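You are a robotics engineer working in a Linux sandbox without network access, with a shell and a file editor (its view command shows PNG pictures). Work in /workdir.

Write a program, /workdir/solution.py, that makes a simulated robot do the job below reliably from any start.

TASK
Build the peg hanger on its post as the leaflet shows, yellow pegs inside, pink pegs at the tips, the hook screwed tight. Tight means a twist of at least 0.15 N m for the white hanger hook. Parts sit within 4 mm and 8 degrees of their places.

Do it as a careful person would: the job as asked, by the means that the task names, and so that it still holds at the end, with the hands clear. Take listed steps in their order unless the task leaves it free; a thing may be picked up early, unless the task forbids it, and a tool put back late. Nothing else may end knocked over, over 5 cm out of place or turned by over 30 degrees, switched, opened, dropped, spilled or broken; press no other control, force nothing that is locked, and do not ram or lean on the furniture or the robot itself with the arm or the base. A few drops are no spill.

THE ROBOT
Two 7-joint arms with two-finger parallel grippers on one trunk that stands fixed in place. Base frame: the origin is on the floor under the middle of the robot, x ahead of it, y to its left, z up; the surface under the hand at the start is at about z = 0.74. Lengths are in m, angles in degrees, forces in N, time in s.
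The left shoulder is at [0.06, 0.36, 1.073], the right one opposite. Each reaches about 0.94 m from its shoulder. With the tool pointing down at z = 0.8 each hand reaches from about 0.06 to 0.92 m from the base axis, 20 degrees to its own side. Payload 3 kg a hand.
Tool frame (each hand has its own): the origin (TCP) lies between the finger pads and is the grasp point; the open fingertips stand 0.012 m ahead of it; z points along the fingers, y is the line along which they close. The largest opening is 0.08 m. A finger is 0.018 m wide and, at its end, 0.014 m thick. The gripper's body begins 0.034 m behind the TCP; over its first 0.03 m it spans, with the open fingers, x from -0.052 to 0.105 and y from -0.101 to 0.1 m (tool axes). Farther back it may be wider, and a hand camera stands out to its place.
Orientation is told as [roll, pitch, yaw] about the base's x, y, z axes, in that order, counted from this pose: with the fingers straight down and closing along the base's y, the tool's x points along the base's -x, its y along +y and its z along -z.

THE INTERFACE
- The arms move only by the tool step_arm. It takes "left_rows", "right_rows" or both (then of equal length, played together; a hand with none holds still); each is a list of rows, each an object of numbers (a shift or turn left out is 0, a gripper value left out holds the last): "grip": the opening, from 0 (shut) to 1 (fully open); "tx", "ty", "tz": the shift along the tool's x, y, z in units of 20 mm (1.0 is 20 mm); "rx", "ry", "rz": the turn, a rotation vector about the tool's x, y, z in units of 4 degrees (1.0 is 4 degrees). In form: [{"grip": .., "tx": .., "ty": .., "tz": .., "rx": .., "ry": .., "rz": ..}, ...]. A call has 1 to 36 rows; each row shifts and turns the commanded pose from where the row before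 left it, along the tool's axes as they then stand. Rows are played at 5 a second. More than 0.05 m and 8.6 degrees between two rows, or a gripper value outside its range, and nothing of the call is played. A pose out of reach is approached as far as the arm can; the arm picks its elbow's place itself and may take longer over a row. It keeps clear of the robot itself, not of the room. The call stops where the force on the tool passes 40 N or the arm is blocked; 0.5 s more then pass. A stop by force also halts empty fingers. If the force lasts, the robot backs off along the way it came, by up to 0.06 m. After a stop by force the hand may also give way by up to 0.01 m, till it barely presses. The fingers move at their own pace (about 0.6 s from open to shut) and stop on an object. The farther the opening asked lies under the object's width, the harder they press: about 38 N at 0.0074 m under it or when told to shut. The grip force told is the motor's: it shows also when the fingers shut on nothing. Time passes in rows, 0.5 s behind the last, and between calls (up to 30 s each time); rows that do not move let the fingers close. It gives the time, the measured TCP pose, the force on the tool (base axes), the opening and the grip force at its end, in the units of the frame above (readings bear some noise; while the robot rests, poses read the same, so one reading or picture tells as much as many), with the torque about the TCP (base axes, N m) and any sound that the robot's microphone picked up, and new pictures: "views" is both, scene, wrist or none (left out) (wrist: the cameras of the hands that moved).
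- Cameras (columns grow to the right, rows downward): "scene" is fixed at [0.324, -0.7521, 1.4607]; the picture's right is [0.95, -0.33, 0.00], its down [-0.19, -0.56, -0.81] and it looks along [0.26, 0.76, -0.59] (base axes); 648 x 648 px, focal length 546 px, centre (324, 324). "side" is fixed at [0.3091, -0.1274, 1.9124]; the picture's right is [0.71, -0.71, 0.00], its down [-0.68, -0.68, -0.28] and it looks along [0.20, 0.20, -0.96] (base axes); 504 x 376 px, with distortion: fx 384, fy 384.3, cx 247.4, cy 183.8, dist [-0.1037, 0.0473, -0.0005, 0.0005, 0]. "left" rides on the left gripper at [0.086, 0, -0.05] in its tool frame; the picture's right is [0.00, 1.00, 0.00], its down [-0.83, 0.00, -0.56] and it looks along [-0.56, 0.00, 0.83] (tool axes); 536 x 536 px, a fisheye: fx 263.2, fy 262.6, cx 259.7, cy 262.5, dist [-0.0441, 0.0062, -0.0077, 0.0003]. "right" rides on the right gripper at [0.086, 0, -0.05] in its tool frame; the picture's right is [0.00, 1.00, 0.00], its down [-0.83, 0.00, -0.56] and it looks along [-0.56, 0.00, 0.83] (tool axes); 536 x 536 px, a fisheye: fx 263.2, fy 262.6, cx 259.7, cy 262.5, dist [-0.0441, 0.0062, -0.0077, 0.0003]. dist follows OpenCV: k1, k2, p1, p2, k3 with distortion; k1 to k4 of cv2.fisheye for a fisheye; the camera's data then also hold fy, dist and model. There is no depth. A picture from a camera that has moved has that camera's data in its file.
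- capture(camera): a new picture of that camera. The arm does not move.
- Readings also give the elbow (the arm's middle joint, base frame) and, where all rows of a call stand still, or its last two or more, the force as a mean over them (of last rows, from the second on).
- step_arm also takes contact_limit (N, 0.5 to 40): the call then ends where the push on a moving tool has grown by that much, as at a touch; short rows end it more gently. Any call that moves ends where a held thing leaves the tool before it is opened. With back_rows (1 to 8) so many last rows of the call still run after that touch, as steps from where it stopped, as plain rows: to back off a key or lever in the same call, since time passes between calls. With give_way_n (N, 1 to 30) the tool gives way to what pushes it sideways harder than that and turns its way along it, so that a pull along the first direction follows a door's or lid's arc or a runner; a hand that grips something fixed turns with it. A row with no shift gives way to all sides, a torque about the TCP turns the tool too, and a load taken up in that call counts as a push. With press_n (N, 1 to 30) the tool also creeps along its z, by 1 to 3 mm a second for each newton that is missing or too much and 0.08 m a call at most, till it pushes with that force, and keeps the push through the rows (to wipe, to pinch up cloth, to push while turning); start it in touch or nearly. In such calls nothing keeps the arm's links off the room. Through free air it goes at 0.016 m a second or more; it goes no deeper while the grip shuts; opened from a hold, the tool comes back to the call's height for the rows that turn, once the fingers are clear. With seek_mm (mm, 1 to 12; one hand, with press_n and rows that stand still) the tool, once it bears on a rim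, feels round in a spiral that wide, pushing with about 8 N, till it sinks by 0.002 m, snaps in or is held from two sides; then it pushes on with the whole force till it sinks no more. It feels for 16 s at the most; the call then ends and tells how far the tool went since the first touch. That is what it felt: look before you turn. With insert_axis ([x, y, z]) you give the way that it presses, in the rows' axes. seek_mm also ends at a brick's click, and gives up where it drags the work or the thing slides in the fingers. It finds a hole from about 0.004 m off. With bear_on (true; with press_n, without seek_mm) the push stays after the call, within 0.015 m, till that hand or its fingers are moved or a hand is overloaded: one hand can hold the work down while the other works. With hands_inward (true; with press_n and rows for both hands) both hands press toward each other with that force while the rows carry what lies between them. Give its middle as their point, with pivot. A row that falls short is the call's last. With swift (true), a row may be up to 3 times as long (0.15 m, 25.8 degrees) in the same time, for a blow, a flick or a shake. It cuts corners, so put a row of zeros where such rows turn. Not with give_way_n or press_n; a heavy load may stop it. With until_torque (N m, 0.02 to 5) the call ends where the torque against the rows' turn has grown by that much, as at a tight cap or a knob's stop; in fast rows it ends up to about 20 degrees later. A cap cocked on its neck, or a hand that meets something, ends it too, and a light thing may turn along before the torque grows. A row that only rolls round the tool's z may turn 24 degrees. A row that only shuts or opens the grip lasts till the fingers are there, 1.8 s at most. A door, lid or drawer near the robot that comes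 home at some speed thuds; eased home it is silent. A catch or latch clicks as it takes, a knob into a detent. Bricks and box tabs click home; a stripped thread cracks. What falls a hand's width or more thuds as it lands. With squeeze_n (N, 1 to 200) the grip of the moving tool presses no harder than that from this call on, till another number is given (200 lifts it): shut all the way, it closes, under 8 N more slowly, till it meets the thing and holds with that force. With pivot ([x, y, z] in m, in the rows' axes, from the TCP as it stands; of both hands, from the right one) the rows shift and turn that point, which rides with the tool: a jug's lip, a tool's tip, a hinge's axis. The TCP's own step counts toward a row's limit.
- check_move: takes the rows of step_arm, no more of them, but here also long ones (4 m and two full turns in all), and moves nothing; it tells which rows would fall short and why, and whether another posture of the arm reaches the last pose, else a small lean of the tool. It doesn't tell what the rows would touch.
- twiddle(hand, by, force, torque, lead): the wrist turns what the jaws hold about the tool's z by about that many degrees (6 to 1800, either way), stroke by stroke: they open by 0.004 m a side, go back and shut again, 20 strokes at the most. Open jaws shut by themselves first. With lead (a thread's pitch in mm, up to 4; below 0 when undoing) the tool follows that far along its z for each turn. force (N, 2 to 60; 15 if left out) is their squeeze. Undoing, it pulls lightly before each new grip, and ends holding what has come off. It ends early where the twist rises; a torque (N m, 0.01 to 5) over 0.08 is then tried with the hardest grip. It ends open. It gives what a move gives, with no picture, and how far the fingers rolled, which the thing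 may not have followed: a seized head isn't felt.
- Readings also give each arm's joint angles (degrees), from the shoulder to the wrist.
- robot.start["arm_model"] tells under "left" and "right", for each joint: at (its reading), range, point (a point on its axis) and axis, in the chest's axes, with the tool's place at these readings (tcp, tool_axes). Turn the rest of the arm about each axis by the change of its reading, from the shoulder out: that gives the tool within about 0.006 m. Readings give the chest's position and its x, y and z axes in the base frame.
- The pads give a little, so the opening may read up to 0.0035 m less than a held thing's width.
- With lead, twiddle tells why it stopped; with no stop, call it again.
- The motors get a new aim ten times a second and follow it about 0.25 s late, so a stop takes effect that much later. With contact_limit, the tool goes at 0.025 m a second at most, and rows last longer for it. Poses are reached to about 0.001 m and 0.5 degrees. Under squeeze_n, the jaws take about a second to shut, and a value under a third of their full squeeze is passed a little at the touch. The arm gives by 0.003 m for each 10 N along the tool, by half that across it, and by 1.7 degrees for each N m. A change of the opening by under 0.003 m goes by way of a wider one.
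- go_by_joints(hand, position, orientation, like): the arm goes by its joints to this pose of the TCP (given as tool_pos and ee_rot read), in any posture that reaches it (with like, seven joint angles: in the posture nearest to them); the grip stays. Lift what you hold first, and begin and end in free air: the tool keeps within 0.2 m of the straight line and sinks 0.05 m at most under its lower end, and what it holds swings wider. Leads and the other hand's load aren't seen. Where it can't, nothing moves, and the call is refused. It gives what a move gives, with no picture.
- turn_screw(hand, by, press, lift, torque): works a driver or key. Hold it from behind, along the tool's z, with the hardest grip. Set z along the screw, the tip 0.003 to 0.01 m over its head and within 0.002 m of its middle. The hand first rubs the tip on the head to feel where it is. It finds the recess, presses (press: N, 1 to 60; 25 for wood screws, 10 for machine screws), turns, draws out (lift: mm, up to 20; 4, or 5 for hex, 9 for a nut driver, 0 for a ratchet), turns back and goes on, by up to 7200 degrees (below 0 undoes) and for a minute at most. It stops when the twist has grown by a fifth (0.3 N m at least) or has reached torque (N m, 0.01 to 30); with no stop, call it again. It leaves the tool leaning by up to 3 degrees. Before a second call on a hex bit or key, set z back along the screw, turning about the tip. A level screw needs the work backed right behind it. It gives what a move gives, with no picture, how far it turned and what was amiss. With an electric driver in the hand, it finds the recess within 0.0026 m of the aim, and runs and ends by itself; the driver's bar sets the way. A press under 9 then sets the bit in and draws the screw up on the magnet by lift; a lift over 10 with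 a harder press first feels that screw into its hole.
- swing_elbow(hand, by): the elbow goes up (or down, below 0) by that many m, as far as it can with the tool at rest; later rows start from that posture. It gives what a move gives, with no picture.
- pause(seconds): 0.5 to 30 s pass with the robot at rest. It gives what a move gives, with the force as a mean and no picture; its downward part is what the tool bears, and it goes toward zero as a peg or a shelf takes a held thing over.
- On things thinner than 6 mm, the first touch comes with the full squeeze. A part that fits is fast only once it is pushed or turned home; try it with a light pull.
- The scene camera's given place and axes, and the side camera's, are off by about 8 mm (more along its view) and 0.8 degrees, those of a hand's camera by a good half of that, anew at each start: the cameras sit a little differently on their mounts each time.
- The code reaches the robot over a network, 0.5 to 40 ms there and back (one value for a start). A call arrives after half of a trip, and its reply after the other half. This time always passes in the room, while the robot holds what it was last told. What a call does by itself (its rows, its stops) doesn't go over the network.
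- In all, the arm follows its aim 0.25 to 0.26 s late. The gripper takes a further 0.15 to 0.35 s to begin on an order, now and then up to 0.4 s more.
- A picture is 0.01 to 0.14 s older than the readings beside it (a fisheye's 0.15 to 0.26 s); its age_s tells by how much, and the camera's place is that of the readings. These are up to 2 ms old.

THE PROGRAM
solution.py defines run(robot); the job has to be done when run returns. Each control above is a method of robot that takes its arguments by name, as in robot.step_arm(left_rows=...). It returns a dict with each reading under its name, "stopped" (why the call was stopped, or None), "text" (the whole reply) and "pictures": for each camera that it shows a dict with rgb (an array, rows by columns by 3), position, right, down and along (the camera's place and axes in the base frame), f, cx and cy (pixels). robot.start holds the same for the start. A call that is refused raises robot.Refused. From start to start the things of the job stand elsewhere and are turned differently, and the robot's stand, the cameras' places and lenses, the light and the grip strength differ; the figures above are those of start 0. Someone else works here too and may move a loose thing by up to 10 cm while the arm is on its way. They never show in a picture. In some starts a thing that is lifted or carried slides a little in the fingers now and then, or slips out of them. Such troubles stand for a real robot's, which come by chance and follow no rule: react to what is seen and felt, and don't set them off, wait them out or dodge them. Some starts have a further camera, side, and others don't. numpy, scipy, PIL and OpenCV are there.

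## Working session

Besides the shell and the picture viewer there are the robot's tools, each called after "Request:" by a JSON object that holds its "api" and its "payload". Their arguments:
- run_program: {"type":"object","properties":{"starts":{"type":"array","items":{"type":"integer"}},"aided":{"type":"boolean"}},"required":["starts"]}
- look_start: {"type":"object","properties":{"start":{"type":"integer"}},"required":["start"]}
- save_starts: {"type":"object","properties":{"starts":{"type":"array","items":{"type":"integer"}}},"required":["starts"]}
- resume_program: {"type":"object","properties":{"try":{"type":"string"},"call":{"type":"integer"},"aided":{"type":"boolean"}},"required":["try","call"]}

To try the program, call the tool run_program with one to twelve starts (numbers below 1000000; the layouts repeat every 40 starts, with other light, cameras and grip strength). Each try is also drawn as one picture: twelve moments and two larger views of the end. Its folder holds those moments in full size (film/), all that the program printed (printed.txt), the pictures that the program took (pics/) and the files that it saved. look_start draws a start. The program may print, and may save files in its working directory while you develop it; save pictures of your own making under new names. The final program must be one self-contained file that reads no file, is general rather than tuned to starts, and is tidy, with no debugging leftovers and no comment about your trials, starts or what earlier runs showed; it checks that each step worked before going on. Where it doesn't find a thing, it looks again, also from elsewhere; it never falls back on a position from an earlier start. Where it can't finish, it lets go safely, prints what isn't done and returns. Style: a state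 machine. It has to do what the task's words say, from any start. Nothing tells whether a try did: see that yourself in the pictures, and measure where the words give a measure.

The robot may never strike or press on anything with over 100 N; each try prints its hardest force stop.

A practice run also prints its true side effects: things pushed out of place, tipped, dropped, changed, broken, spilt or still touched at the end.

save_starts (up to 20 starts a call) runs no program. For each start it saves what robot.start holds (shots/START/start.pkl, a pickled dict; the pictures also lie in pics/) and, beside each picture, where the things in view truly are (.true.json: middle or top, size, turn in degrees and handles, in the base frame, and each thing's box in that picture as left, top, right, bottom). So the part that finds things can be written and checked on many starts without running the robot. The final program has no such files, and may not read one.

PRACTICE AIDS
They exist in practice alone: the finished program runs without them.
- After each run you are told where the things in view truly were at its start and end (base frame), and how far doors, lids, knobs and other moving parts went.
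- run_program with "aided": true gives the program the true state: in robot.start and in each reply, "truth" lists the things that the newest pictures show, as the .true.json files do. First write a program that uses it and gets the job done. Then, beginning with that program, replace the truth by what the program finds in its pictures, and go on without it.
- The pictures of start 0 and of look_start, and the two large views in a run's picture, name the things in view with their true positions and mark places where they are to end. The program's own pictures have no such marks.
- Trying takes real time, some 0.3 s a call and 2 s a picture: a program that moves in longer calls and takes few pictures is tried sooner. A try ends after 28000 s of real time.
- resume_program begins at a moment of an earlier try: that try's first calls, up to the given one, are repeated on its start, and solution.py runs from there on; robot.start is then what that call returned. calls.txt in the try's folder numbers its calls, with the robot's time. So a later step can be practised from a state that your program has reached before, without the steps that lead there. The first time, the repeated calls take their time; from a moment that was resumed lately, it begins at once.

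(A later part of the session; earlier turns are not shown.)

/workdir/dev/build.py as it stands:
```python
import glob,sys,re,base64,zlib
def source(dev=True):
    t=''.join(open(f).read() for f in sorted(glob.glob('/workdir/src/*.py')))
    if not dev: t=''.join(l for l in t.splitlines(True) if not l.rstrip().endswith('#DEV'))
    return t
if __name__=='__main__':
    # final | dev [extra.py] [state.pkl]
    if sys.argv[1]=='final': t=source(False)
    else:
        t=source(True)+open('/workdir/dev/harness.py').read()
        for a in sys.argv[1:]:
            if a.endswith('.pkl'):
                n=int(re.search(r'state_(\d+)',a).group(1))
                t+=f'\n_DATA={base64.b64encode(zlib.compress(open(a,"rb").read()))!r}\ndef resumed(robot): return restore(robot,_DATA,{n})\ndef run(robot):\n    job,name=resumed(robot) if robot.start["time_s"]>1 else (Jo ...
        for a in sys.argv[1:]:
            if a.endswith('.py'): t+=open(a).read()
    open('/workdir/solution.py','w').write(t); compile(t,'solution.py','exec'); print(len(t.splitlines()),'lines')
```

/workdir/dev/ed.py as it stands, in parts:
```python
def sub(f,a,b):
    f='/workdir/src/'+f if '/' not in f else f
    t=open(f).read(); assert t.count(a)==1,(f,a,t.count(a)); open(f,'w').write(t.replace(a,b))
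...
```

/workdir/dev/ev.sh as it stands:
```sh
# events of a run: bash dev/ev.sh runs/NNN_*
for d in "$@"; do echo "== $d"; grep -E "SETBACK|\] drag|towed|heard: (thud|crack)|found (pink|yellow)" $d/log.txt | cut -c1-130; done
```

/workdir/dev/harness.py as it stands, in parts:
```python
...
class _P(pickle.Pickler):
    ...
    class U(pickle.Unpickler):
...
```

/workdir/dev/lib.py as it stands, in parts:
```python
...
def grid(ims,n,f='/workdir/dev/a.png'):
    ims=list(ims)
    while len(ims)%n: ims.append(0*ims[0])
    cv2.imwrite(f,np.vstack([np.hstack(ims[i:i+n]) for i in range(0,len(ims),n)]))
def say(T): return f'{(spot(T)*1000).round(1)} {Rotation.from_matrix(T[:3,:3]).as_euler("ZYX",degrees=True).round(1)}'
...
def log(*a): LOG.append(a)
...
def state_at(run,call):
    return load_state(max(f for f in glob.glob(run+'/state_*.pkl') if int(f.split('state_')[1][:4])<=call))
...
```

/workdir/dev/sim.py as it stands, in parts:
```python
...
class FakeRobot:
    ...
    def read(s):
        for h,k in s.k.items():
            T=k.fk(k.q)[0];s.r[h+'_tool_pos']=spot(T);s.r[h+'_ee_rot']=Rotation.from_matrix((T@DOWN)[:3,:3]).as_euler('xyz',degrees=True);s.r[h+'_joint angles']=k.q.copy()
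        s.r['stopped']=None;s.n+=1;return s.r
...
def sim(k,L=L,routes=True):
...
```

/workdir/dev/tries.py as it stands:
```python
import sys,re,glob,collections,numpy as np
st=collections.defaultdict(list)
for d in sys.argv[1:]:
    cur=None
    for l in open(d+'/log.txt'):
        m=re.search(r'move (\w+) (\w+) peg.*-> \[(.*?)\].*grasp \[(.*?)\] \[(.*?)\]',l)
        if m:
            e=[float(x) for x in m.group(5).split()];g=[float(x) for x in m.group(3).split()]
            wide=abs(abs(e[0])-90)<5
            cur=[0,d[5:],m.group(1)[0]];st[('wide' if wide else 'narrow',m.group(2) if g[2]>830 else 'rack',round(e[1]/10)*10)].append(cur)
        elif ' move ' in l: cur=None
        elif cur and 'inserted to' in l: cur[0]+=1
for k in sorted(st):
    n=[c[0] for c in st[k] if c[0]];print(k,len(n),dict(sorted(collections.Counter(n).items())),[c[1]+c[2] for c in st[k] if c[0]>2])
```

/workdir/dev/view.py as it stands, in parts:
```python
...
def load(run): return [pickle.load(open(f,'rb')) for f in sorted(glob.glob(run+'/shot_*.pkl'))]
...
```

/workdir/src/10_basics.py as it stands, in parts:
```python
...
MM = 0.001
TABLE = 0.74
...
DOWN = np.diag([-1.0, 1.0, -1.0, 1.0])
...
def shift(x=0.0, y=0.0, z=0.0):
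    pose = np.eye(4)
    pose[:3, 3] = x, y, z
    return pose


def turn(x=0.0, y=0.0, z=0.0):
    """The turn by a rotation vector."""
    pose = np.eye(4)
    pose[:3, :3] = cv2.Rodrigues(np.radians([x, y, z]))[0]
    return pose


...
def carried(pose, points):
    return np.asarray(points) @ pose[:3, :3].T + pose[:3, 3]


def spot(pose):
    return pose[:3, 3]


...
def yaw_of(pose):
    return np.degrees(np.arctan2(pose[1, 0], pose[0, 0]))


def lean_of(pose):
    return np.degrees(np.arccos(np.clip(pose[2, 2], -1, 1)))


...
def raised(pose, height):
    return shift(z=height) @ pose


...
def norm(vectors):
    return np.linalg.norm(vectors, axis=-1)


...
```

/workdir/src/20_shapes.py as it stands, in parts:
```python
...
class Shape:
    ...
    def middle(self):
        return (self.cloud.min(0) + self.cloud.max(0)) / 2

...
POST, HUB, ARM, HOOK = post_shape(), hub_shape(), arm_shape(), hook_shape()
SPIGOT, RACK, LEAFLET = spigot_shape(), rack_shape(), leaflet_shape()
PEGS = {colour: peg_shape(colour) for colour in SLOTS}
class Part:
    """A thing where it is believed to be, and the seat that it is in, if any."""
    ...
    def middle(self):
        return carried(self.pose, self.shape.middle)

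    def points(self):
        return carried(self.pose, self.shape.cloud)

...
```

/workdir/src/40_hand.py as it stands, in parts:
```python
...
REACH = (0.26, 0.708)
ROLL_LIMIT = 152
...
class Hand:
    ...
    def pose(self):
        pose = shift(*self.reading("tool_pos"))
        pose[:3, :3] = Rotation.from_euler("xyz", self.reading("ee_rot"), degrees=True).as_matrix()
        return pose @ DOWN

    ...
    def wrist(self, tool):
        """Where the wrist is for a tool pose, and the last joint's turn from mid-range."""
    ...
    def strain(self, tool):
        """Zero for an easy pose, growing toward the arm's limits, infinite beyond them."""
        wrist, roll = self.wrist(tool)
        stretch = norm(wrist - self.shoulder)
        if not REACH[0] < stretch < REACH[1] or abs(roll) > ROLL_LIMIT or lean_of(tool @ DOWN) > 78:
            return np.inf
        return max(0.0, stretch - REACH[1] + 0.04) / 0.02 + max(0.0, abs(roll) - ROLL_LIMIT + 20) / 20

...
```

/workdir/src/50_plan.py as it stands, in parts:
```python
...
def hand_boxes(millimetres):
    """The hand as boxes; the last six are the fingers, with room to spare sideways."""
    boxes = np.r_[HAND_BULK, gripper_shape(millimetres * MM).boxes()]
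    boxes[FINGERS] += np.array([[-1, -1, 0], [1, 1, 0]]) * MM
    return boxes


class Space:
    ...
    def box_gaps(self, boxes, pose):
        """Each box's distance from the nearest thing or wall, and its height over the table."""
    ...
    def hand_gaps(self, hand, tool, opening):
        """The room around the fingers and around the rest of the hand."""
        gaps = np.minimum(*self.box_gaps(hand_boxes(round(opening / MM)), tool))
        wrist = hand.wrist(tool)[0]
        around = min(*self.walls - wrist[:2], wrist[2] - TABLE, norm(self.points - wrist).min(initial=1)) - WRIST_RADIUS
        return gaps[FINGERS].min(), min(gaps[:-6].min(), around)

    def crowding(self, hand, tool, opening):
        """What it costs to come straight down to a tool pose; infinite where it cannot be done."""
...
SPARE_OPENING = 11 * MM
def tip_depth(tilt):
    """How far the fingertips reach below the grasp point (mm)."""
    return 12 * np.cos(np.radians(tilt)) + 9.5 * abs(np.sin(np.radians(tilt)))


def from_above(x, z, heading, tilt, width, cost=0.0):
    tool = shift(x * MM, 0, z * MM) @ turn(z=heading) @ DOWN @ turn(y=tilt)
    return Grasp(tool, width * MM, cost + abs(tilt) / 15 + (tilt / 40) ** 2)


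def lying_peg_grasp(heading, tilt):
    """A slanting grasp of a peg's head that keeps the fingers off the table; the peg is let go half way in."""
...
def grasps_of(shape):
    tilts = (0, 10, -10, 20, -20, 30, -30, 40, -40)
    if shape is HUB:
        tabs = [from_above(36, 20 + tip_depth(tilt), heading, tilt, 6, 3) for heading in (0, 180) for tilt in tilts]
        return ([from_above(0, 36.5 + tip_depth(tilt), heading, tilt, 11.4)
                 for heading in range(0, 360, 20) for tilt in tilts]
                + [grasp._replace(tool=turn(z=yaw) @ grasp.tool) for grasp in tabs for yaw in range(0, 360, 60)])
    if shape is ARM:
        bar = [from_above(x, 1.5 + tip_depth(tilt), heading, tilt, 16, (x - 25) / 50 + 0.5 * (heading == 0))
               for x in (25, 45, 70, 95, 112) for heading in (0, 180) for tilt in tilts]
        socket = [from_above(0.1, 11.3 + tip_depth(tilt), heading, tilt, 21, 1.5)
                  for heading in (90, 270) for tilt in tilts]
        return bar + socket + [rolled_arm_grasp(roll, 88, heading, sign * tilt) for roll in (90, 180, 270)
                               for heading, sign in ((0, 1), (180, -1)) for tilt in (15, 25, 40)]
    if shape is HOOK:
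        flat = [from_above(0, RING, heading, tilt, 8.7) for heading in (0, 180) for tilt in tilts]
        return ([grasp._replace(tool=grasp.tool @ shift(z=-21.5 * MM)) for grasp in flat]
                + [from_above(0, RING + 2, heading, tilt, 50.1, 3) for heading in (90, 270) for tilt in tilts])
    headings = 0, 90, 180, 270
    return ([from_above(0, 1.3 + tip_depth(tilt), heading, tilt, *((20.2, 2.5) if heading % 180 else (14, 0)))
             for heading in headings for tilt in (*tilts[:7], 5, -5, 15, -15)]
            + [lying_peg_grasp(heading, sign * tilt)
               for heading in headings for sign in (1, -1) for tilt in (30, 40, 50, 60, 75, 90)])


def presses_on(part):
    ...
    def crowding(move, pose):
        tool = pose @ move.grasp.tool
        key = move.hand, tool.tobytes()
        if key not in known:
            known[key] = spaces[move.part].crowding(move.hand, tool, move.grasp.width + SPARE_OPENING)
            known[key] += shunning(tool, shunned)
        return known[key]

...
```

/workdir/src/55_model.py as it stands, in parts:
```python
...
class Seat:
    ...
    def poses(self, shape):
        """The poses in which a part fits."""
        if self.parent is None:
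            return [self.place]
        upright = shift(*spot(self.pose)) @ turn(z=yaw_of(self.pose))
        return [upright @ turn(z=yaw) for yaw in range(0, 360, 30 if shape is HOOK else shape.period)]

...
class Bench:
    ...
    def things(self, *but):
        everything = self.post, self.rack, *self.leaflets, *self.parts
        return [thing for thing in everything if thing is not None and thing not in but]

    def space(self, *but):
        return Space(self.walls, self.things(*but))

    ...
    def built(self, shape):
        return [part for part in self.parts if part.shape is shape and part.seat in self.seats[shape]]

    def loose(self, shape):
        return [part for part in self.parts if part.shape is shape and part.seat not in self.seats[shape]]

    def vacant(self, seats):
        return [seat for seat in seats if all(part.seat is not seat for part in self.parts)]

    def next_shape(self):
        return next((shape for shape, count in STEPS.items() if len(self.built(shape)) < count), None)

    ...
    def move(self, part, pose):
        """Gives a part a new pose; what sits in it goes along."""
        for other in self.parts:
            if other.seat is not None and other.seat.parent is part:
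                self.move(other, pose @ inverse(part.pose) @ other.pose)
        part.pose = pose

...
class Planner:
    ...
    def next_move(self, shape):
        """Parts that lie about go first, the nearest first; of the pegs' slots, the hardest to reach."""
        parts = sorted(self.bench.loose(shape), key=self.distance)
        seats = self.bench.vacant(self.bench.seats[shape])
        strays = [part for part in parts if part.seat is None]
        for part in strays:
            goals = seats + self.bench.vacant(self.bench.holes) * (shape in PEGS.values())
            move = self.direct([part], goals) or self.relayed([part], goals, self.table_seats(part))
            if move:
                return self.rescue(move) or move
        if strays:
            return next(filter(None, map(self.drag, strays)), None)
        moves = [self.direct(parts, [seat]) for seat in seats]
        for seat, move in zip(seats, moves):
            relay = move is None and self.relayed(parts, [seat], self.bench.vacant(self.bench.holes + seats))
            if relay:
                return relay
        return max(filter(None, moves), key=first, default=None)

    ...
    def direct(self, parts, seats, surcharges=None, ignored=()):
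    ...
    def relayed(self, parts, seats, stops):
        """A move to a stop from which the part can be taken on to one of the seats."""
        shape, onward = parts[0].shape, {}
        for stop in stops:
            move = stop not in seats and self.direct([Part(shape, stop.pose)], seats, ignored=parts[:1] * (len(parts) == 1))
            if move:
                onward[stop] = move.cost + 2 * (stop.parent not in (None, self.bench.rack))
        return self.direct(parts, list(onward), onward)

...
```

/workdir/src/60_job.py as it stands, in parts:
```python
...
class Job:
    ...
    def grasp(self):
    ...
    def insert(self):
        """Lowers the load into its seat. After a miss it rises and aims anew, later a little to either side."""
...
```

```bash
cd /workdir; bash dev/ev.sh runs/024_*; grep -E "\] move" runs/024_start19/log.txt | tail -14 | cut -c1-200; tail -5 runs/024_start19/log.txt | cut -c1-200; python dev/tries.py runs/024_* | tail -12
```

```text
== runs/024_start1
== runs/024_start11
[ 208.8 c142 v24]   SOUND heard: thud
[ 208.8 c142 v24] SETBACK carry the arm slipped out
[ 260.8 c178 v31] SETBACK approach the arm is not where it was
== runs/024_start13
[  75.2 c51 v14] drag left [818.2 142.1 740. ] [-104.9    0.     0. ] tool [822.7 137.5 776.9] [160.  15. 180.] [0.015 0.037]
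[ 444.1 c302 v44] SETBACK carry the hook slipped out
== runs/024_start15
== runs/024_start18
[ 328.3 c203 v30] SETBACK approach the arm is not where it was
== runs/024_start19
== runs/024_start42
== runs/024_start8
[ 973.3 c676 v83]   refit pink peg [708.8 243.6 845.9] [90.5  1.3  0.1] moved [0.9 1.7] match 0.45
[ 973.3 c676 v83]   refit arm [741.5 117.4 835.6] [29.3  0.9 -0.1] moved [0.4 0.5] match 0.75
[ 973.3 c676 v83]   refit pink peg [836.4 170.4 844.8] [29.5  0.  -0.1] moved [1.8 0.1] match 0.74
[ 973.3 c676 v83] move right pink peg [ 743.5 -210.1  801.9] [98.6  0.   0. ] -> [710.6 -44.2 846.4] [90.2  0.   0. ] cost 1.5 grasp [ 0.   0.  13.3] [180.   0. 180.]
[ 983.9 c680 v84]   rack [ 674.8 -220.3  738.9] [8.8 0.  0. ] moved [0.3 0.2] match 0.74
[ 983.9 c680 v84]   refit pink peg [ 743.1 -209.2  802. ] [98.8  0.   0. ] moved [0.6 0. ] match 0.9
[ 994.1 c687 v85]   refit arm [709.9  64.  835.9] [-89.8  -0.1   0.2] moved [0.3 0.2] match 0.77
[1012.2 c703 v86]   refit arm [741.   82.2 835.9] [-29.6   0.2  -0.2] moved [0.4 0.5] match 0.84
[1012.2 c703 v86]   refit pink peg [585.9 171.7 846.1] [ 1.476e+02 -4.000e-01 -1.000e-01] moved [0. 0.] match 0.0
[1012.2 c703 v86]   refit arm [709.8  63.9 835.8] [-89.8  -0.1   0.2] moved [0.2 0. ] match 0.68
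[1012.2 c703 v86]   refit pink peg [585.4  28.3 846.6] [-1.473e+02  1.000e-01 -1.000e-01] moved [0.5 0.9] match 0.91
[1012.2 c703 v86]   refit pink peg [708.4 242.9 846. ] [92.2  1.3  0.1] moved [0. 0.] match 0.0
[1012.2 c703 v86]   refit pink peg [836.4 170.4 844.8] [29.5  0.  -0.1] moved [0. 0.] match 0.0
[1012.2 c703 v86]   refit pink peg [709.9 -44.7 846.7] [89.   0.  -0.2] moved [0.9 1.2] match 0.89
[1012.2 c703 v86]   twist [ 0.4  0.  -0.2]
[1012.2 c703 v86]   refit pink peg [709.9 -44.7 846.7] [89.   0.  -0.2] moved [0.9 1.2] match 0.89
[1012.2 c703 v86]   seated [ 0.4 -0.2  0.9] [ 1.787e+02 -1.000e-01  0.000e+00]
[1012.2 c703 v86] STATE choose 00:53:10
[1012.2 c703 v86] STATE give_up 00:53:10
('narrow', 'pink', -20) 4 {1: 4} []
('narrow', 'pink', -10) 4 {1: 4} []
('narrow', 'pink', 0) 30 {1: 30} []
('narrow', 'pink', 10) 1 {1: 1} []
('narrow', 'pink', 20) 4 {1: 4} []
('narrow', 'rack', 0) 4 {1: 4} []
('narrow', 'yellow', -10) 2 {1: 2} []
('narrow', 'yellow', 0) 39 {1: 37, 4: 1, 7: 1} ['024_start13r', '024_start18r']
('narrow', 'yellow', 10) 4 {1: 4} []
('narrow', 'yellow', 20) 3 {1: 3} []
('wide', 'pink', 20) 1 {1: 1} []
('wide', 'pink', 30) 2 {1: 1, 4: 1} ['024_start19l']
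```

View /workdir/runs/024_start19/film.png

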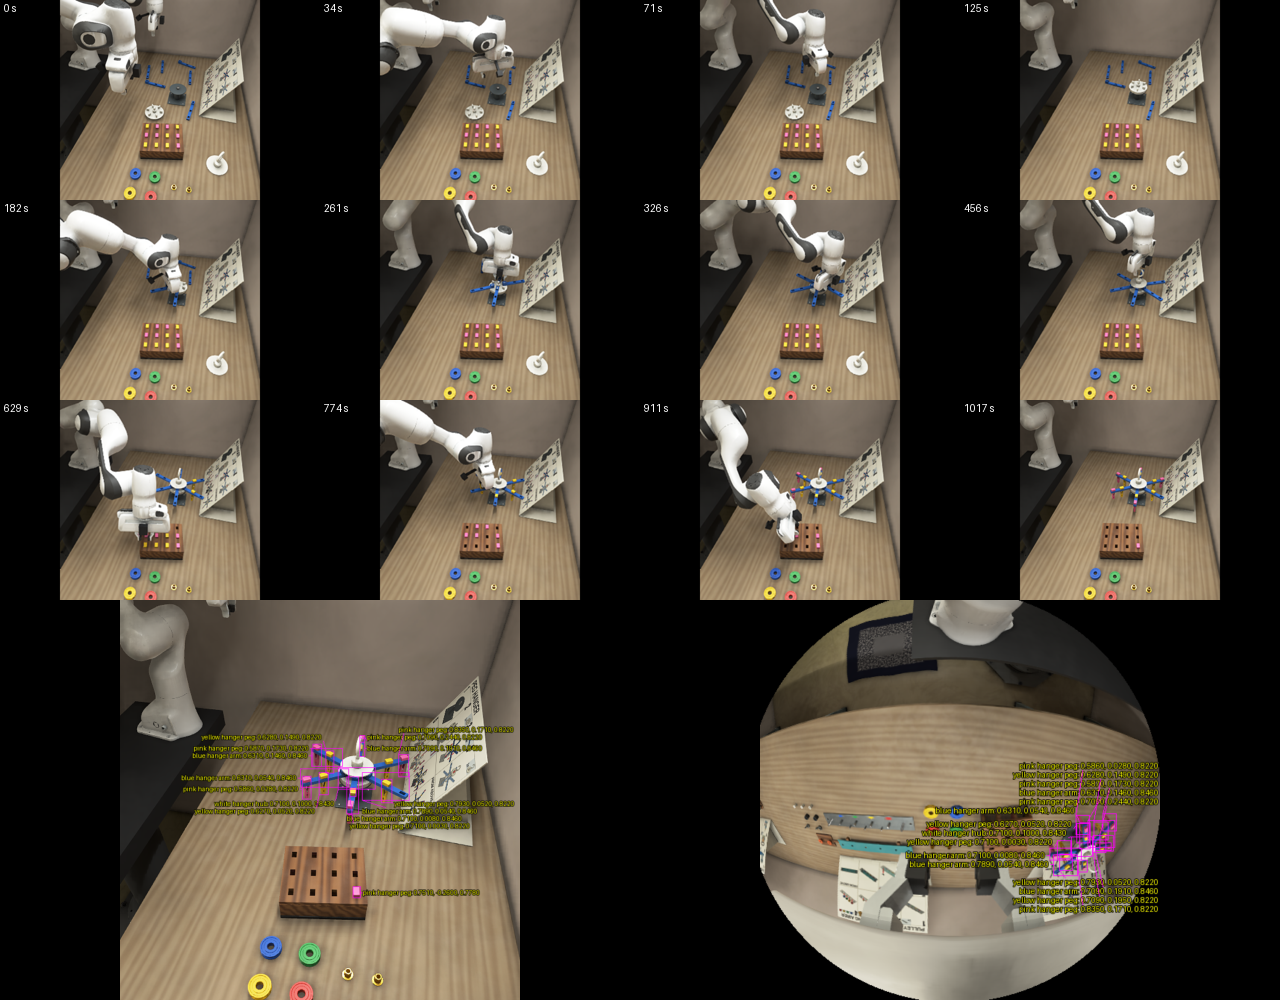

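```bash
cd /workdir/dev && cat > t22.py <<'E'
from lib import *
j=state_at('/workdir/runs/024_start19',703);b=j.bench
L=pickle.load(open('layouts.pkl','rb'))
print('walls',b.walls,[say(l.pose) for l in b.leaflets]);print('offline',L[19]['walls'],[say(P) for P in L[19]['leaflets']])
sh=PEGS['pink'];s=b.vacant(b.seats[sh])[0];print(say(s.pose));p=b.loose(sh)[0];sp=b.space(p)
rows=[]
for h in j.hands:
  for g in grasps_of(sh):
    if g.drop: continue
    for P in s.poses(sh):
        T=P@g.tool
        w,roll=h.wrist(T);st=norm(w-h.shoulder)
        gaps=np.array([sp.hand_gaps(h,raised(T,z),g.width+SPARE_OPENING) for z in (0,.02,.05,.08)]).min(0)
        rows.append((min(gaps[1]-.003,REACH[1]-st,(ROLL_LIMIT-abs(roll))/1000),h.side,round(g.width*1e3),round(lean_of(g.tool@DOWN)),T[:3,2].round(2),round(st*1e3),round(roll),(gaps*1e3).round(1),h.strain(p.pose@g.tool),sp.crowding(h,p.pose@g.tool,g.width+SPARE_OPENING)))
for r in sorted(rows,key=lambda r:-r[0])[:10]: print(round(r[0]*1e3,1),*r[1:])
E
python t22.py; grep -E "\] move" ../runs/024_start19/log.txt | tail -8 | cut -c1-190
```

```text
walls [1.086 0.588] ['[853.  191.2 739.6] [-4.9  0.   0. ]', '[ 869.5 -700.7  738.1] [-0.4  0.   0. ]']
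offline [1.082 0.586] ['[854.4 191.8 736.2] [-4.7  0.   0. ]', '[ 867.9 -700.7  738.1] [-0.1  0.   0. ]']
[835.1  28.8 845.3] [-29.6   0.2  -0.2]
3.5 left 14 15 [ 0.23 -0.13 -0.97] 704 -142 [3.6 7.7] inf inf
3.5 left 14 15 [ 0.23 -0.13 -0.97] 704 -142 [3.6 7.7] inf inf
-1.6 right 20 30 [ 0.25  0.43 -0.87] 704 -2 [0.8 1.4] inf inf
-1.6 right 20 30 [ 0.25  0.43 -0.87] 704 -2 [0.8 1.4] 0.0 inf
-2.5 left 14 15 [ 0.23 -0.13 -0.97] 704 38 [3.6 0.5] inf inf
-2.5 left 14 15 [ 0.23 -0.13 -0.97] 704 38 [3.6 0.5] inf inf
-6.7 left 14 20 [ 0.3  -0.17 -0.94] 690 -143 [ 3.9 -3.7] inf inf
-6.7 left 14 20 [ 0.3  -0.17 -0.94] 690 37 [ 3.9 -3.7] inf inf
-6.7 left 14 20 [ 0.3  -0.17 -0.94] 690 -143 [ 3.9 -3.7] inf inf
-6.7 left 14 20 [ 0.3  -0.17 -0.94] 690 37 [ 3.9 -3.7] inf inf
[ 994.1 c687 v85]   refit arm [709.9  64.  835.9] [-89.8  -0.1   0.2] moved [0.3 0.2] match 0.77
[1012.2 c703 v86]   refit arm [741.   82.2 835.9] [-29.6   0.2  -0.2] moved [0.4 0.5] match 0.84
[1012.2 c703 v86]   refit pink peg [585.9 171.7 846.1] [ 1.476e+02 -4.000e-01 -1.000e-01] moved [0. 0.] match 0.0
[1012.2 c703 v86]   refit arm [709.8  63.9 835.8] [-89.8  -0.1   0.2] moved [0.2 0. ] match 0.68
[1012.2 c703 v86]   refit pink peg [585.4  28.3 846.6] [-1.473e+02  1.000e-01 -1.000e-01] moved [0.5 0.9] match 0.91
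[1012.2 c703 v86]   refit pink peg [708.4 242.9 846. ] [92.2  1.3  0.1] moved [0. 0.] match 0.0
[1012.2 c703 v86]   refit pink peg [836.4 170.4 844.8] [29.5  0.  -0.1] moved [0. 0.] match 0.0
[1012.2 c703 v86]   refit pink peg [709.9 -44.7 846.7] [89.   0.  -0.2] moved [0.9 1.2] match 0.89
```

```bash
cd /workdir; grep -E "\] move (left|right) pink" runs/024_start19/log.txt | cut -c1-200; cd dev; cat > t23.py <<'E'
from lib import *
import re
for c in [int(m) for m in re.findall(r'c(\d+) v\d+\] move \w+ pink',open('/workdir/runs/024_start19/log.txt').read())]+[703]:
    j=state_at('/workdir/runs/024_start19',c);b=j.bench;pl=j.planner;sh=PEGS['pink'];parts=b.loose(sh);seats=b.vacant(b.seats[sh])
    o=[]
    for s in seats:
        m=pl.direct(parts,[s]);r=None if m else pl.relayed(parts,[s],b.vacant(b.holes+seats))
        o.append(f'{(spot(s.pose)[:2]*1e3).round()}:'+(f'{m.hand.side[0]}{m.cost:.1f}' if m else f'relay{r.cost:.1f}' if r else 'NONE'))
    print(c,*o)
E
python t23.py
```

```text
[ 780.3 c540 v68] move right pink peg [ 690.4 -167.8  802. ] [98.7  0.   0. ] -> [585.7  28.2 844.8] [-149.8    0.     0. ] cost 8.6 grasp [ 0.   0.  13.3] [180.   0. 180.]
[ 818.6 c567 v71] move right pink peg [ 644.3 -174.8  801.9] [98.7  0.   0. ] -> [587.1 173.5 845.3] [149.   0.   0.] cost 8.6 grasp [ 0.   0.  13.3] [180.   0. 180.]
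[ 854.9 c593 v74] move left pink peg [ 606.3 -231.3  801.7] [98.7  0.   0. ] -> [709.6 243.4 845.3] [90.4  0.   0. ] cost 10.7 grasp [ 0.   0.  15.8] [ -0.  20. 180.]
[ 902.7 c624 v77] move left pink peg [ 652.9 -224.1  802.1] [98.8  0.   0. ] -> [836.6 170.  845.4] [29.2  0.   0. ] cost 14.7 grasp [ 0.   0.  16.4] [ 90.  30. 180.]
[ 973.3 c676 v83] move right pink peg [ 743.5 -210.1  801.9] [98.6  0.   0. ] -> [710.6 -44.2 846.4] [90.2  0.   0. ] cost 1.5 grasp [ 0.   0.  13.3] [180.   0. 180.]
540 [712. -44.]:r1.0 [586.  28.]:r1.0 [835. 171.]:l5.4 [710. 244.]:l2.6 [587. 174.]:r1.0 [835.  28.]:relay8.6
567 [711. -44.]:r1.0 [835. 171.]:l5.4 [710. 244.]:l2.6 [587. 174.]:r1.0 [835.  28.]:relay8.6
593 [711. -44.]:r1.0 [835. 171.]:l6.0 [710. 243.]:l3.1 [835.  28.]:relay10.7
624 [709. -44.]:r1.5 [837. 170.]:l7.4 [834.  27.]:relay14.7
676 [711. -44.]:r1.5 [835.  28.]:NONE
703 [835.  29.]:NONE
```

```bash
cd /workdir/dev; cat > t24.py <<'E'
from lib import *
L=pickle.load(open('layouts.pkl','rb'))
for k in range(20):
    d=dict((n,P) for n,P in L[k]['parts']);f=lambda P:f'({P[0,3]*1e3:.0f},{P[1,3]*1e3:.0f},{yaw_of(P):.0f})'
    print(k,'post',f(d['post']),'leaf',f(L[k]['leaflets'][0]),'rack',f(d['rack']),'hub',f(d['hub']),'hook',f(d['hook']),(L[k]['walls']*1e3).round())
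E
python t24.py
```

```text
0 post (660,150,0) leaf (815,186,2) rack (585,-98,4) hub (777,-142,111) hook (835,-297,-2) [1040.  636.]
1 post (710,150,0) leaf (888,193,0) rack (559,-89,-14) hub (573,123,-154) hook (885,-104,-107) [1104.  636.]
2 post (660,50,0) leaf (839,102,1) rack (626,-286,0) hub (685,-89,-7) hook (883,-262,125) [1040.  542.]
3 post (660,50,0) leaf (838,100,-0) rack (488,-136,33) hub (783,-204,67) hook (877,-365,-164) [1042.  536.]
4 post (710,100,0) leaf (886,168,-1) rack (642,-223,-17) hub (633,-21,49) hook (931,-164,-150) [1082.  604.]
5 post (660,50,0) leaf (790,64,-10) rack (576,-149,1) hub (943,-271,91) hook (715,-298,91) [1034.  526.]
6 post (660,50,0) leaf (840,92,1) rack (491,-183,15) hub (756,66,112) hook (882,-266,-33) [1046.  540.]
7 post (710,50,0) leaf (889,99,-0) rack (544,-224,14) hub (758,-111,-122) hook (837,-340,30) [1096.  554.]
8 post (660,100,0) leaf (827,142,1) rack (526,-197,-32) hub (732,-198,-7) hook (910,-288,29) [1034.  584.]
9 post (660,150,0) leaf (824,166,-1) rack (585,-181,3) hub (686,-11,-152) hook (820,-222,-54) [1032.  650.]
10 post (660,50,0) leaf (814,51,-4) rack (591,-265,4) hub (560,-76,44) hook (781,-341,-84) [1032.  530.]
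11 post (710,100,0) leaf (876,146,-1) rack (574,-154,19) hub (791,-11,-17) hook (769,-165,5) [1100.  582.]
12 post (660,150,0) leaf (834,203,-0) rack (502,-123,-31) hub (896,-86,172) hook (801,-232,11) [1034.  642.]
13 post (710,100,0) leaf (847,131,-0) rack (681,-216,-10) hub (495,16,23) hook (906,-211,-23) [1082.  604.]
14 post (660,50,0) leaf (824,155,3) rack (499,-142,32) hub (747,-189,-178) hook (798,-335,-46) [1034.  542.]
15 post (710,50,0) leaf (866,127,3) rack (615,-242,-3) hub (845,-202,-102) hook (796,-342,-10) [1072.  538.]
16 post (660,150,0) leaf (835,201,-0) rack (601,-181,-16) hub (813,-68,-86) hook (851,-266,112) [1036.  648.]
17 post (660,150,0) leaf (799,114,-6) rack (582,-142,7) hub (569,37,-164) hook (816,-198,169) [1050.  640.]
18 post (660,50,0) leaf (826,95,-0) rack (515,-253,14) hub (798,-198,-94) hook (722,-321,101) [1036.  538.]
19 post (710,100,0) leaf (854,192,-5) rack (676,-221,9) hub (605,-40,57) hook (916,-283,88) [1082.  586.]
```

```bash
cd /workdir/dev; cat > /tmp/e.py <<'E'
from ed import *
sub('50_plan.py','''    headings = 0, 90, 180, 270
    return ([from_above(0, 1.3 + tip_depth(tilt), heading, tilt, *((20.2, 2.5) if heading % 180 else (14, 0)))
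             for heading in headings for tilt in (*tilts[:7], 5, -5, 15, -15)]
            + [lying_peg_grasp(heading, sign * tilt)
               for heading in headings for sign in (1, -1) for tilt in (30, 40, 50, 60, 75, 90)])
''','''    headings = 0, 90, 180, 270
    head = [from_above(0, 1.3 + tip_depth(tilt), heading, tilt, *((20.2, 2.5) if heading % 180 else (14, 0)))
            for heading in headings for tilt in range(-30, 31, 5)]
    early = [grasp._replace(cost=grasp.cost + 2, drop=18 * MM) for grasp in head]
    return head + early + [lying_peg_grasp(heading, sign * tilt)
                           for heading in headings for sign in (1, -1) for tilt in (30, 40, 50, 60, 75, 90)]
''')
sub('55_model.py','self.bench.vacant(self.bench.holes + seats))','self.bench.vacant(self.bench.holes))')
sub('55_model.py','onward[stop] = move.cost + 2 * (stop.parent not in (None, self.bench.rack))','onward[stop] = move.cost')
E
cat ed.py; python - <<'E'
import sys;sys.path.insert(0,'/workdir/dev');exec(open('/tmp/e.py').read())
E
cat > gen.py <<'E'
# random layouts like the seen ones
from sim import *
def layout(seed):
    r=np.random.default_rng(seed);U=r.uniform;px,py=r.choice([.66,.71]),r.choice([.05,.1,.15]);at=lambda x,y,a:shift(x,y,TABLE)@turn(z=a)
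    walls=np.array([px+U(.362,.394),py+U(.476,.5)]);tight=r.random()<.5
    leaf=at(px+(U(.13,.15) if tight else U(.15,.18)),py+U(-.04,.105),U(-10,3) if tight else U(-3,3))
    second=L[0]['leaflets'][1];things=[Part(POST,at(px,py,0)),Part(LEAFLET,leaf)];parts=[('post',things[0].pose)]
    def place(n,sh,xs,ys,a,gap):
        while True:
            P=at(U(*xs),py+U(*ys),U(-a,a))@shift(*-sh.middle[:2]*(sh is ARM));p=Part(sh,P);q=p.points()[:,:2];o=np.concatenate([t.points()[:,:2] for t in things])
            from scipy.spatial import cKDTree
            if cKDTree(o).query(q)[0].min()>gap and (q<walls-.02).all() and norm(p.middle[:2]-[.06,.36*(1 if p.middle[1]>0 else -1)])<.86: things.append(p);parts.append((n,P));return
    place('rack',RACK,(.488,.685),(-.336,-.186),33,.02);place('hook',HOOK,(.715,.93),(-.415,-.255),180,.02);place('hub',HUB,(.495,.945),(-.32,.02),180,.02)
    for i in range(6): place('arm',ARM,(.44,.91),(-.17,.39),180,.018)
    return dict(walls=walls,leaflets=[leaf,second],parts=parts)
class Gen(dict):
    def __missing__(s,k): s[k]=layout(k);return s[k]
if __name__=='__main__':
    G=Gen()
    for k in range(int(sys.argv[1]),int(sys.argv[2])): sim(k,G,len(sys.argv)>3)
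E
export OMP_NUM_THREADS=1 OPENBLAS_NUM_THREADS=1; (timeout 560 python gen.py 100 130 > g1.txt 2>&1 &) ; timeout 560 python gen.py 130 160 > g2.txt 2>&1; sleep 5; cat g1.txt g2.txt | grep -v '^  ' | wc -l;  cat g1.txt g2.txt | grep -E "STUCK|Error" | cut -c1-250
```

```text
def sub(f,a,b):
    f='/workdir/src/'+f if '/' not in f else f
    t=open(f).read(); assert t.count(a)==1,(f,a,t.count(a)); open(f,'w').write(t.replace(a,b))
def cut(f,a,b,new):
    f='/workdir/src/'+f if '/' not in f else f
    t=open(f).read(); i=t.index(a); j=t.index(b,i) if b else len(t); open(f,'w').write(t[:i]+new+t[j:])
60
155 Lh RELAY:La/10w La La La La La STUCK arm[array([901., 415., 750.])] 5s 
```

```bash
cd /workdir/dev; export OMP_NUM_THREADS=1 OPENBLAS_NUM_THREADS=1; (timeout 560 python gen.py 160 230 > g1.txt 2>&1 &) ; timeout 560 python gen.py 230 300 > g2.txt 2>&1; sleep 10; cat g1.txt g2.txt | grep -v '^  ' | wc -l;  cat g1.txt g2.txt | grep -E "STUCK|Error" | cut -c1-250; cat g1.txt g2.txt | grep -c DRAG;  cat g1.txt g2.txt | grep -c TOW
```

```text
106
165 Lh La La La La La La Rh/20 TOWr[  7. -37.   0.](-0) Ly/5 Ly/5 Ly/20 Ry Ry STUCK yellow peg[array([723., -46., 779.])] 6s 
246 Rh/10 Ra/10 La La La La La/10(8) Rh/30(5) Ly/5(7) RELAY:Ry(6) Ly/5 Ry Ry Ry STUCK yellow peg[array([ 682., -322.,  779.])] 13s 
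21
30
```

```bash
cd /workdir/dev; export OMP_NUM_THREADS=1 OPENBLAS_NUM_THREADS=1; cat > t25.py <<'E'
# top view of where the offline planner got stuck
from gen import *
import sim as S
def draw(b,k):
    im=np.full((420,520,3),255,np.uint8);f=lambda p:np.int32(np.c_[(0.7-p[:,1])*400,(1.15-p[:,0])*500])
    for t in b.things():
        c={'blue':(200,80,0),'yellow':(0,200,230),'pink':(180,0,255),'white':(160,160,160),'grey':(60,60,60),None:(30,70,120)}[t.shape.colour]
        for q in t.shape.corners: cv2.polylines(im,[cv2.convexHull(f(carried(t.pose,q)))],True,c,1)
    cv2.polylines(im,[f(np.array([[.3,b.walls[1]],b.walls,[b.walls[0],-.6]]))],False,(0,0,0),1);cv2.putText(im,str(k),(5,410),0,.7,(0,0,0),2);return im
if __name__=='__main__':
    G=Gen();ims=[];mk=S.make
    for k in map(int,sys.argv[1:]):
        keep=[];S.make=lambda *a:keep.append(mk(*a)) or keep[0]
        S.sim(k,G,False);b,hands=keep[0];ims.append(draw(b,k));sh=b.next_shape()
        if sh is None: continue
        print('  seats',[say(s.pose) for s in b.vacant(b.seats[sh])],'leaf',say(b.leaflets[0].pose),'rack',say(b.rack.pose))
        for p in b.loose(sh):
            sp=b.space(p);print('  part',say(p.pose),[(h.side,sum(h.strain(p.pose@g.tool)<np.inf for g in grasps_of(sh)),sum(sp.crowding(h,p.pose@g.tool,g.width+SPARE_OPENING)<np.inf for g in grasps_of(sh))) for h in hands])
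            for s in b.vacant(b.seats[sh]): print('   seat',[(h.side,sum(sp.crowding(h,P@g.tool,g.width+SPARE_OPENING)<np.inf for g in grasps_of(sh) for P in s.poses(sh))) for h in hands])
    grid(ims,min(3,len(ims)))
E
python t25.py 155 165 246 | grep -v '|l' | cut -c1-220
```

```text
155 Lh RELAY:La/10w La La La La La STUCK arm[array([901., 415., 750.])] 6s 
  seats ['[691.2  32.  835.6] [-30.   0.   0.]'] leaf [817.4 115.1 740. ] [-1.7  0.   0. ] rack [ 658.5 -233.5  740. ] [-11.6   0.    0. ]
  part [907.4 359.1 740. ] [96.3  0.   0. ] [('left', np.int64(6), 0), ('right', 0, 0)]
   seat [('left', np.int64(28)), ('right', np.int64(32))]
165 Lh La La La La La La Rh/20 TOWr[  7. -37.   0.](-0) Ly/5 Ly/5 Ly/20 Ry Ry STUCK yellow peg[array([723., -46., 779.])] 6s 
  seats ['[626.8  52.  845.4] [-150.    0.    0.]'] leaf [885.8  77.2 740. ] [-2.3  0.   0. ] rack [ 688.6 -123.8  740. ] [30.2  0.   0. ]
  part [723.2 -45.8 803. ] [120.2   0.    0. ] [('left', np.int64(64), 0), ('right', np.int64(118), 0)]
   seat [('left', np.int64(54)), ('right', np.int64(54))]
246 Rh/10 Ra/10 La La La La La/10(8) Rh/30(5) Ly/5(7) RELAY:Ry(6) Ly/5 Ry Ry Ry STUCK yellow peg[array([ 682., -322.,  779.])] 13s 
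  seats ['[793.2   2.  845.4] [-30.   0.   0.]'] leaf [883.1  40.9 740. ] [2. 0. 0.] rack [ 678.9 -266.5  740. ] [-21.6   0.    0. ]
  part [ 681.9 -321.5  803. ] [68.4  0.   0. ] [('left', 0, 0), ('right', np.int64(112), np.int64(80))]
   seat [('left', 0), ('right', 0)]
```

View /workdir/dev/a.png

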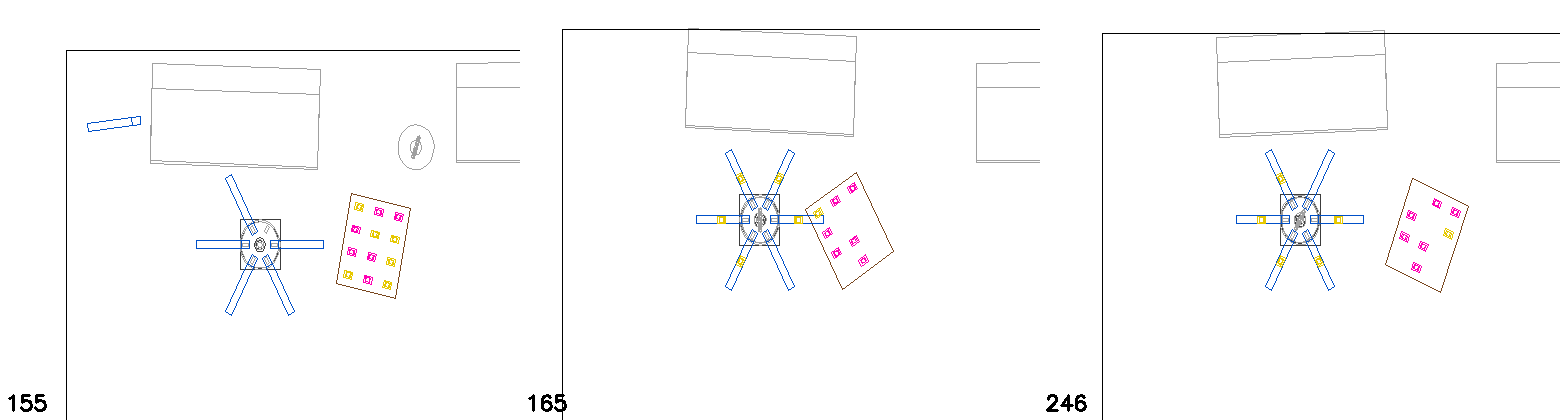

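```bash
cd /workdir/dev; export OMP_NUM_THREADS=1 OPENBLAS_NUM_THREADS=1; cat > t26.py <<'E'
from gen import *
import sim as S
G=Gen();mk=S.make;keep=[];S.make=lambda *a:keep.append(mk(*a)) or keep[0]
S.sim(int(sys.argv[1]),G,False);b,hands=keep[0];sh=b.next_shape();s=b.vacant(b.seats[sh])[0];p=b.loose(sh)[0];sp=b.space(p);rows=[]
print(say(b.built(HOOK)[0].pose))
for h in hands:
  for g in grasps_of(sh):
    if g.drop: continue
    for dr in (0,.018,.036):
        T=raised(s.pose@g.tool,dr);w,roll=h.wrist(T);st=norm(w-h.shoulder)
        gaps=np.array([sp.hand_gaps(h,raised(T,z),g.width+SPARE_OPENING) for z in (0,.02,.05,.08)]).min(0)
        bg=sp.box_gaps(hand_boxes(25),T)[0][:7]
        rows.append((min(gaps[1]-.003,gaps[0],REACH[1]-st,(ROLL_LIMIT-abs(roll))/1000),dr,h.side,round(g.width*1e3),round(lean_of(g.tool@DOWN)),T[:3,2].round(2),round(st*1e3),round(roll),(gaps*1e3).round(1),(bg*1e3).round()))
for r in sorted(rows,key=lambda r:-r[0])[:14]: print(round(r[0]*1e3,1),*r[1:])
E
python t26.py 246 | tail -15 | cut -c1-200
```

```text
[710.   50.  855.3] [150.   0.   0.]
6.0 0.036 left 14 10 [ 0.15 -0.09 -0.98] 693 -139 [30.  9.] [30.  9. 30. 30. 30. 30. 30.]
2.9 0.018 left 14 10 [ 0.15 -0.09 -0.98] 693 -139 [19.5  5.9] [30.  6. 30. 30. 30. 30. 30.]
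2.0 0.036 left 14 15 [ 0.22 -0.13 -0.97] 677 -139 [30.  5.] [30.  5. 30. 30. 30. 30. 30.]
2.0 0.036 right 14 15 [ 0.22 -0.13 -0.97] 702 75 [30.  5.] [30.  5. 30. 30. 30. 30. 30.]
-0.2 0 left 14 10 [ 0.15 -0.09 -0.98] 693 -139 [3.7 2.8] [28.  3. 30. 30. 27. 30. 30.]
-2.0 0.018 left 14 5 [ 0.08 -0.04 -1.  ] 710 -139 [19.6 11. ] [30. 11. 30. 30. 30. 30. 30.]
-2.1 0 left 14 5 [ 0.08 -0.04 -1.  ] 710 -139 [3.8 9.4] [30.  9. 30. 30. 30. 30. 30.]
-2.4 0.036 left 14 5 [ 0.08 -0.04 -1.  ] 710 -139 [30.  13.1] [30. 13. 30. 30. 30. 30. 30.]
-2.6 0.018 right 14 10 [ 0.15 -0.09 -0.98] 711 76 [19.5  5.9] [30.  6. 30. 30. 30. 30. 30.]
-2.7 0.018 left 14 15 [ 0.22 -0.13 -0.97] 677 -139 [19.4  0.3] [25.  0. 30. 30. 30. 30. 30.]
-2.7 0.018 right 14 15 [ 0.22 -0.13 -0.97] 702 75 [19.4  0.3] [25.  0. 30. 30. 30. 30. 30.]
-2.7 0 right 14 10 [ 0.15 -0.09 -0.98] 711 76 [3.7 2.8] [28.  3. 30. 30. 27. 30. 30.]
-2.8 0.036 left 14 20 [ 0.3  -0.17 -0.94] 662 -140 [30.   0.2] [25.  0. 30. 30. 30. 30. 30.]
-2.8 0.036 right 14 20 [ 0.3  -0.17 -0.94] 694 73 [30.   0.2] [25.  0. 30. 30. 30. 30. 30.]
```

```bash
cd /workdir/dev; cat > t27.py <<'E'
import glob,re,numpy as np
for f in sorted(glob.glob('/workdir/runs/0[12]*/log.txt')):
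    if int(f.split('/')[3][:3])<14: continue
    T=open(f).read().split('\n')
    for i,l in enumerate(T):
        if 'slipped out' in l:
            t=float(l[1:7]);mv=[x for x in T[:i] if '] move ' in x];g=[x for x in T[:i] if ']   grip' in x]
            if not mv: continue
            v=re.findall(r'\[([-\d\. e+]+)\]',mv[-1]);a=np.array(v[0].split(),float);b=np.array(v[2].split(),float)
            fo=[x for x in T[i:] if 'found' in x][:1];c=re.findall(r'\[([-\d\. e+]+)\]',fo[0]) if fo else None
            print(f.split('/')[3],l.split('the ')[1][:10],'lift',len(g),f't={t:.0f} dt={t-float(g[-1][1:7]):.1f}',a[:2].round(),b[:2].round(),'->',c and (np.array(c[0].split(),float).round(),np.array(c[1].split(),float).round()))
E
python t27.py
```

```text
021_start2 yellow peg lift 16 t=821 dt=6.2 [ 603. -337.] [577.   1.] -> None
022_start10 hub slippe lift 1 t=104 dt=3.0 [560. -76.] [660.  50.] -> (array([562., -76., 740.]), array([43.,  0.,  0.]))
022_start10 arm slippe lift 7 t=314 dt=4.6 [662. 383.] [692.  32.] -> (array([650., 278., 748.]), array([ 70.,   0., -90.]))
022_start13 hub slippe lift 2 t=170 dt=3.6 [495.  16.] [710. 100.] -> (array([615.,  74., 740.]), array([15.,  0.,  0.]))
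022_start3 hook slipp lift 9 t=393 dt=3.4 [ 882. -365.] [660.  50.] -> (array([ 871., -362.,  740.]), array([-178.,    0.,    0.]))
022_start5 arm slippe lift 2 t=146 dt=3.9 [620. 160.] [691.  68.] -> (array([637., 135., 740.]), array([74.,  0.,  0.]))
022_start5 arm slippe lift 9 t=378 dt=2.2 [375.  50.] [660.  14.] -> (array([373.,  52., 740.]), array([-0.,  0.,  0.]))
022_start6 arm slippe lift 8 t=390 dt=5.4 [681. 437.] [374.  50.] -> (array([478., 175., 740.]), array([13.,  0.,  0.]))
024_start11 arm slippe lift 4 t=209 dt=4.9 [492. 252.] [679. 117.] -> (array([556., 186., 740.]), array([65.,  0.,  0.]))
024_start13 hook slipp lift 10 t=444 dt=3.2 [ 914. -203.] [710. 100.] -> (array([ 892., -190.,  740.]), array([-26.,   0.,   0.]))
```

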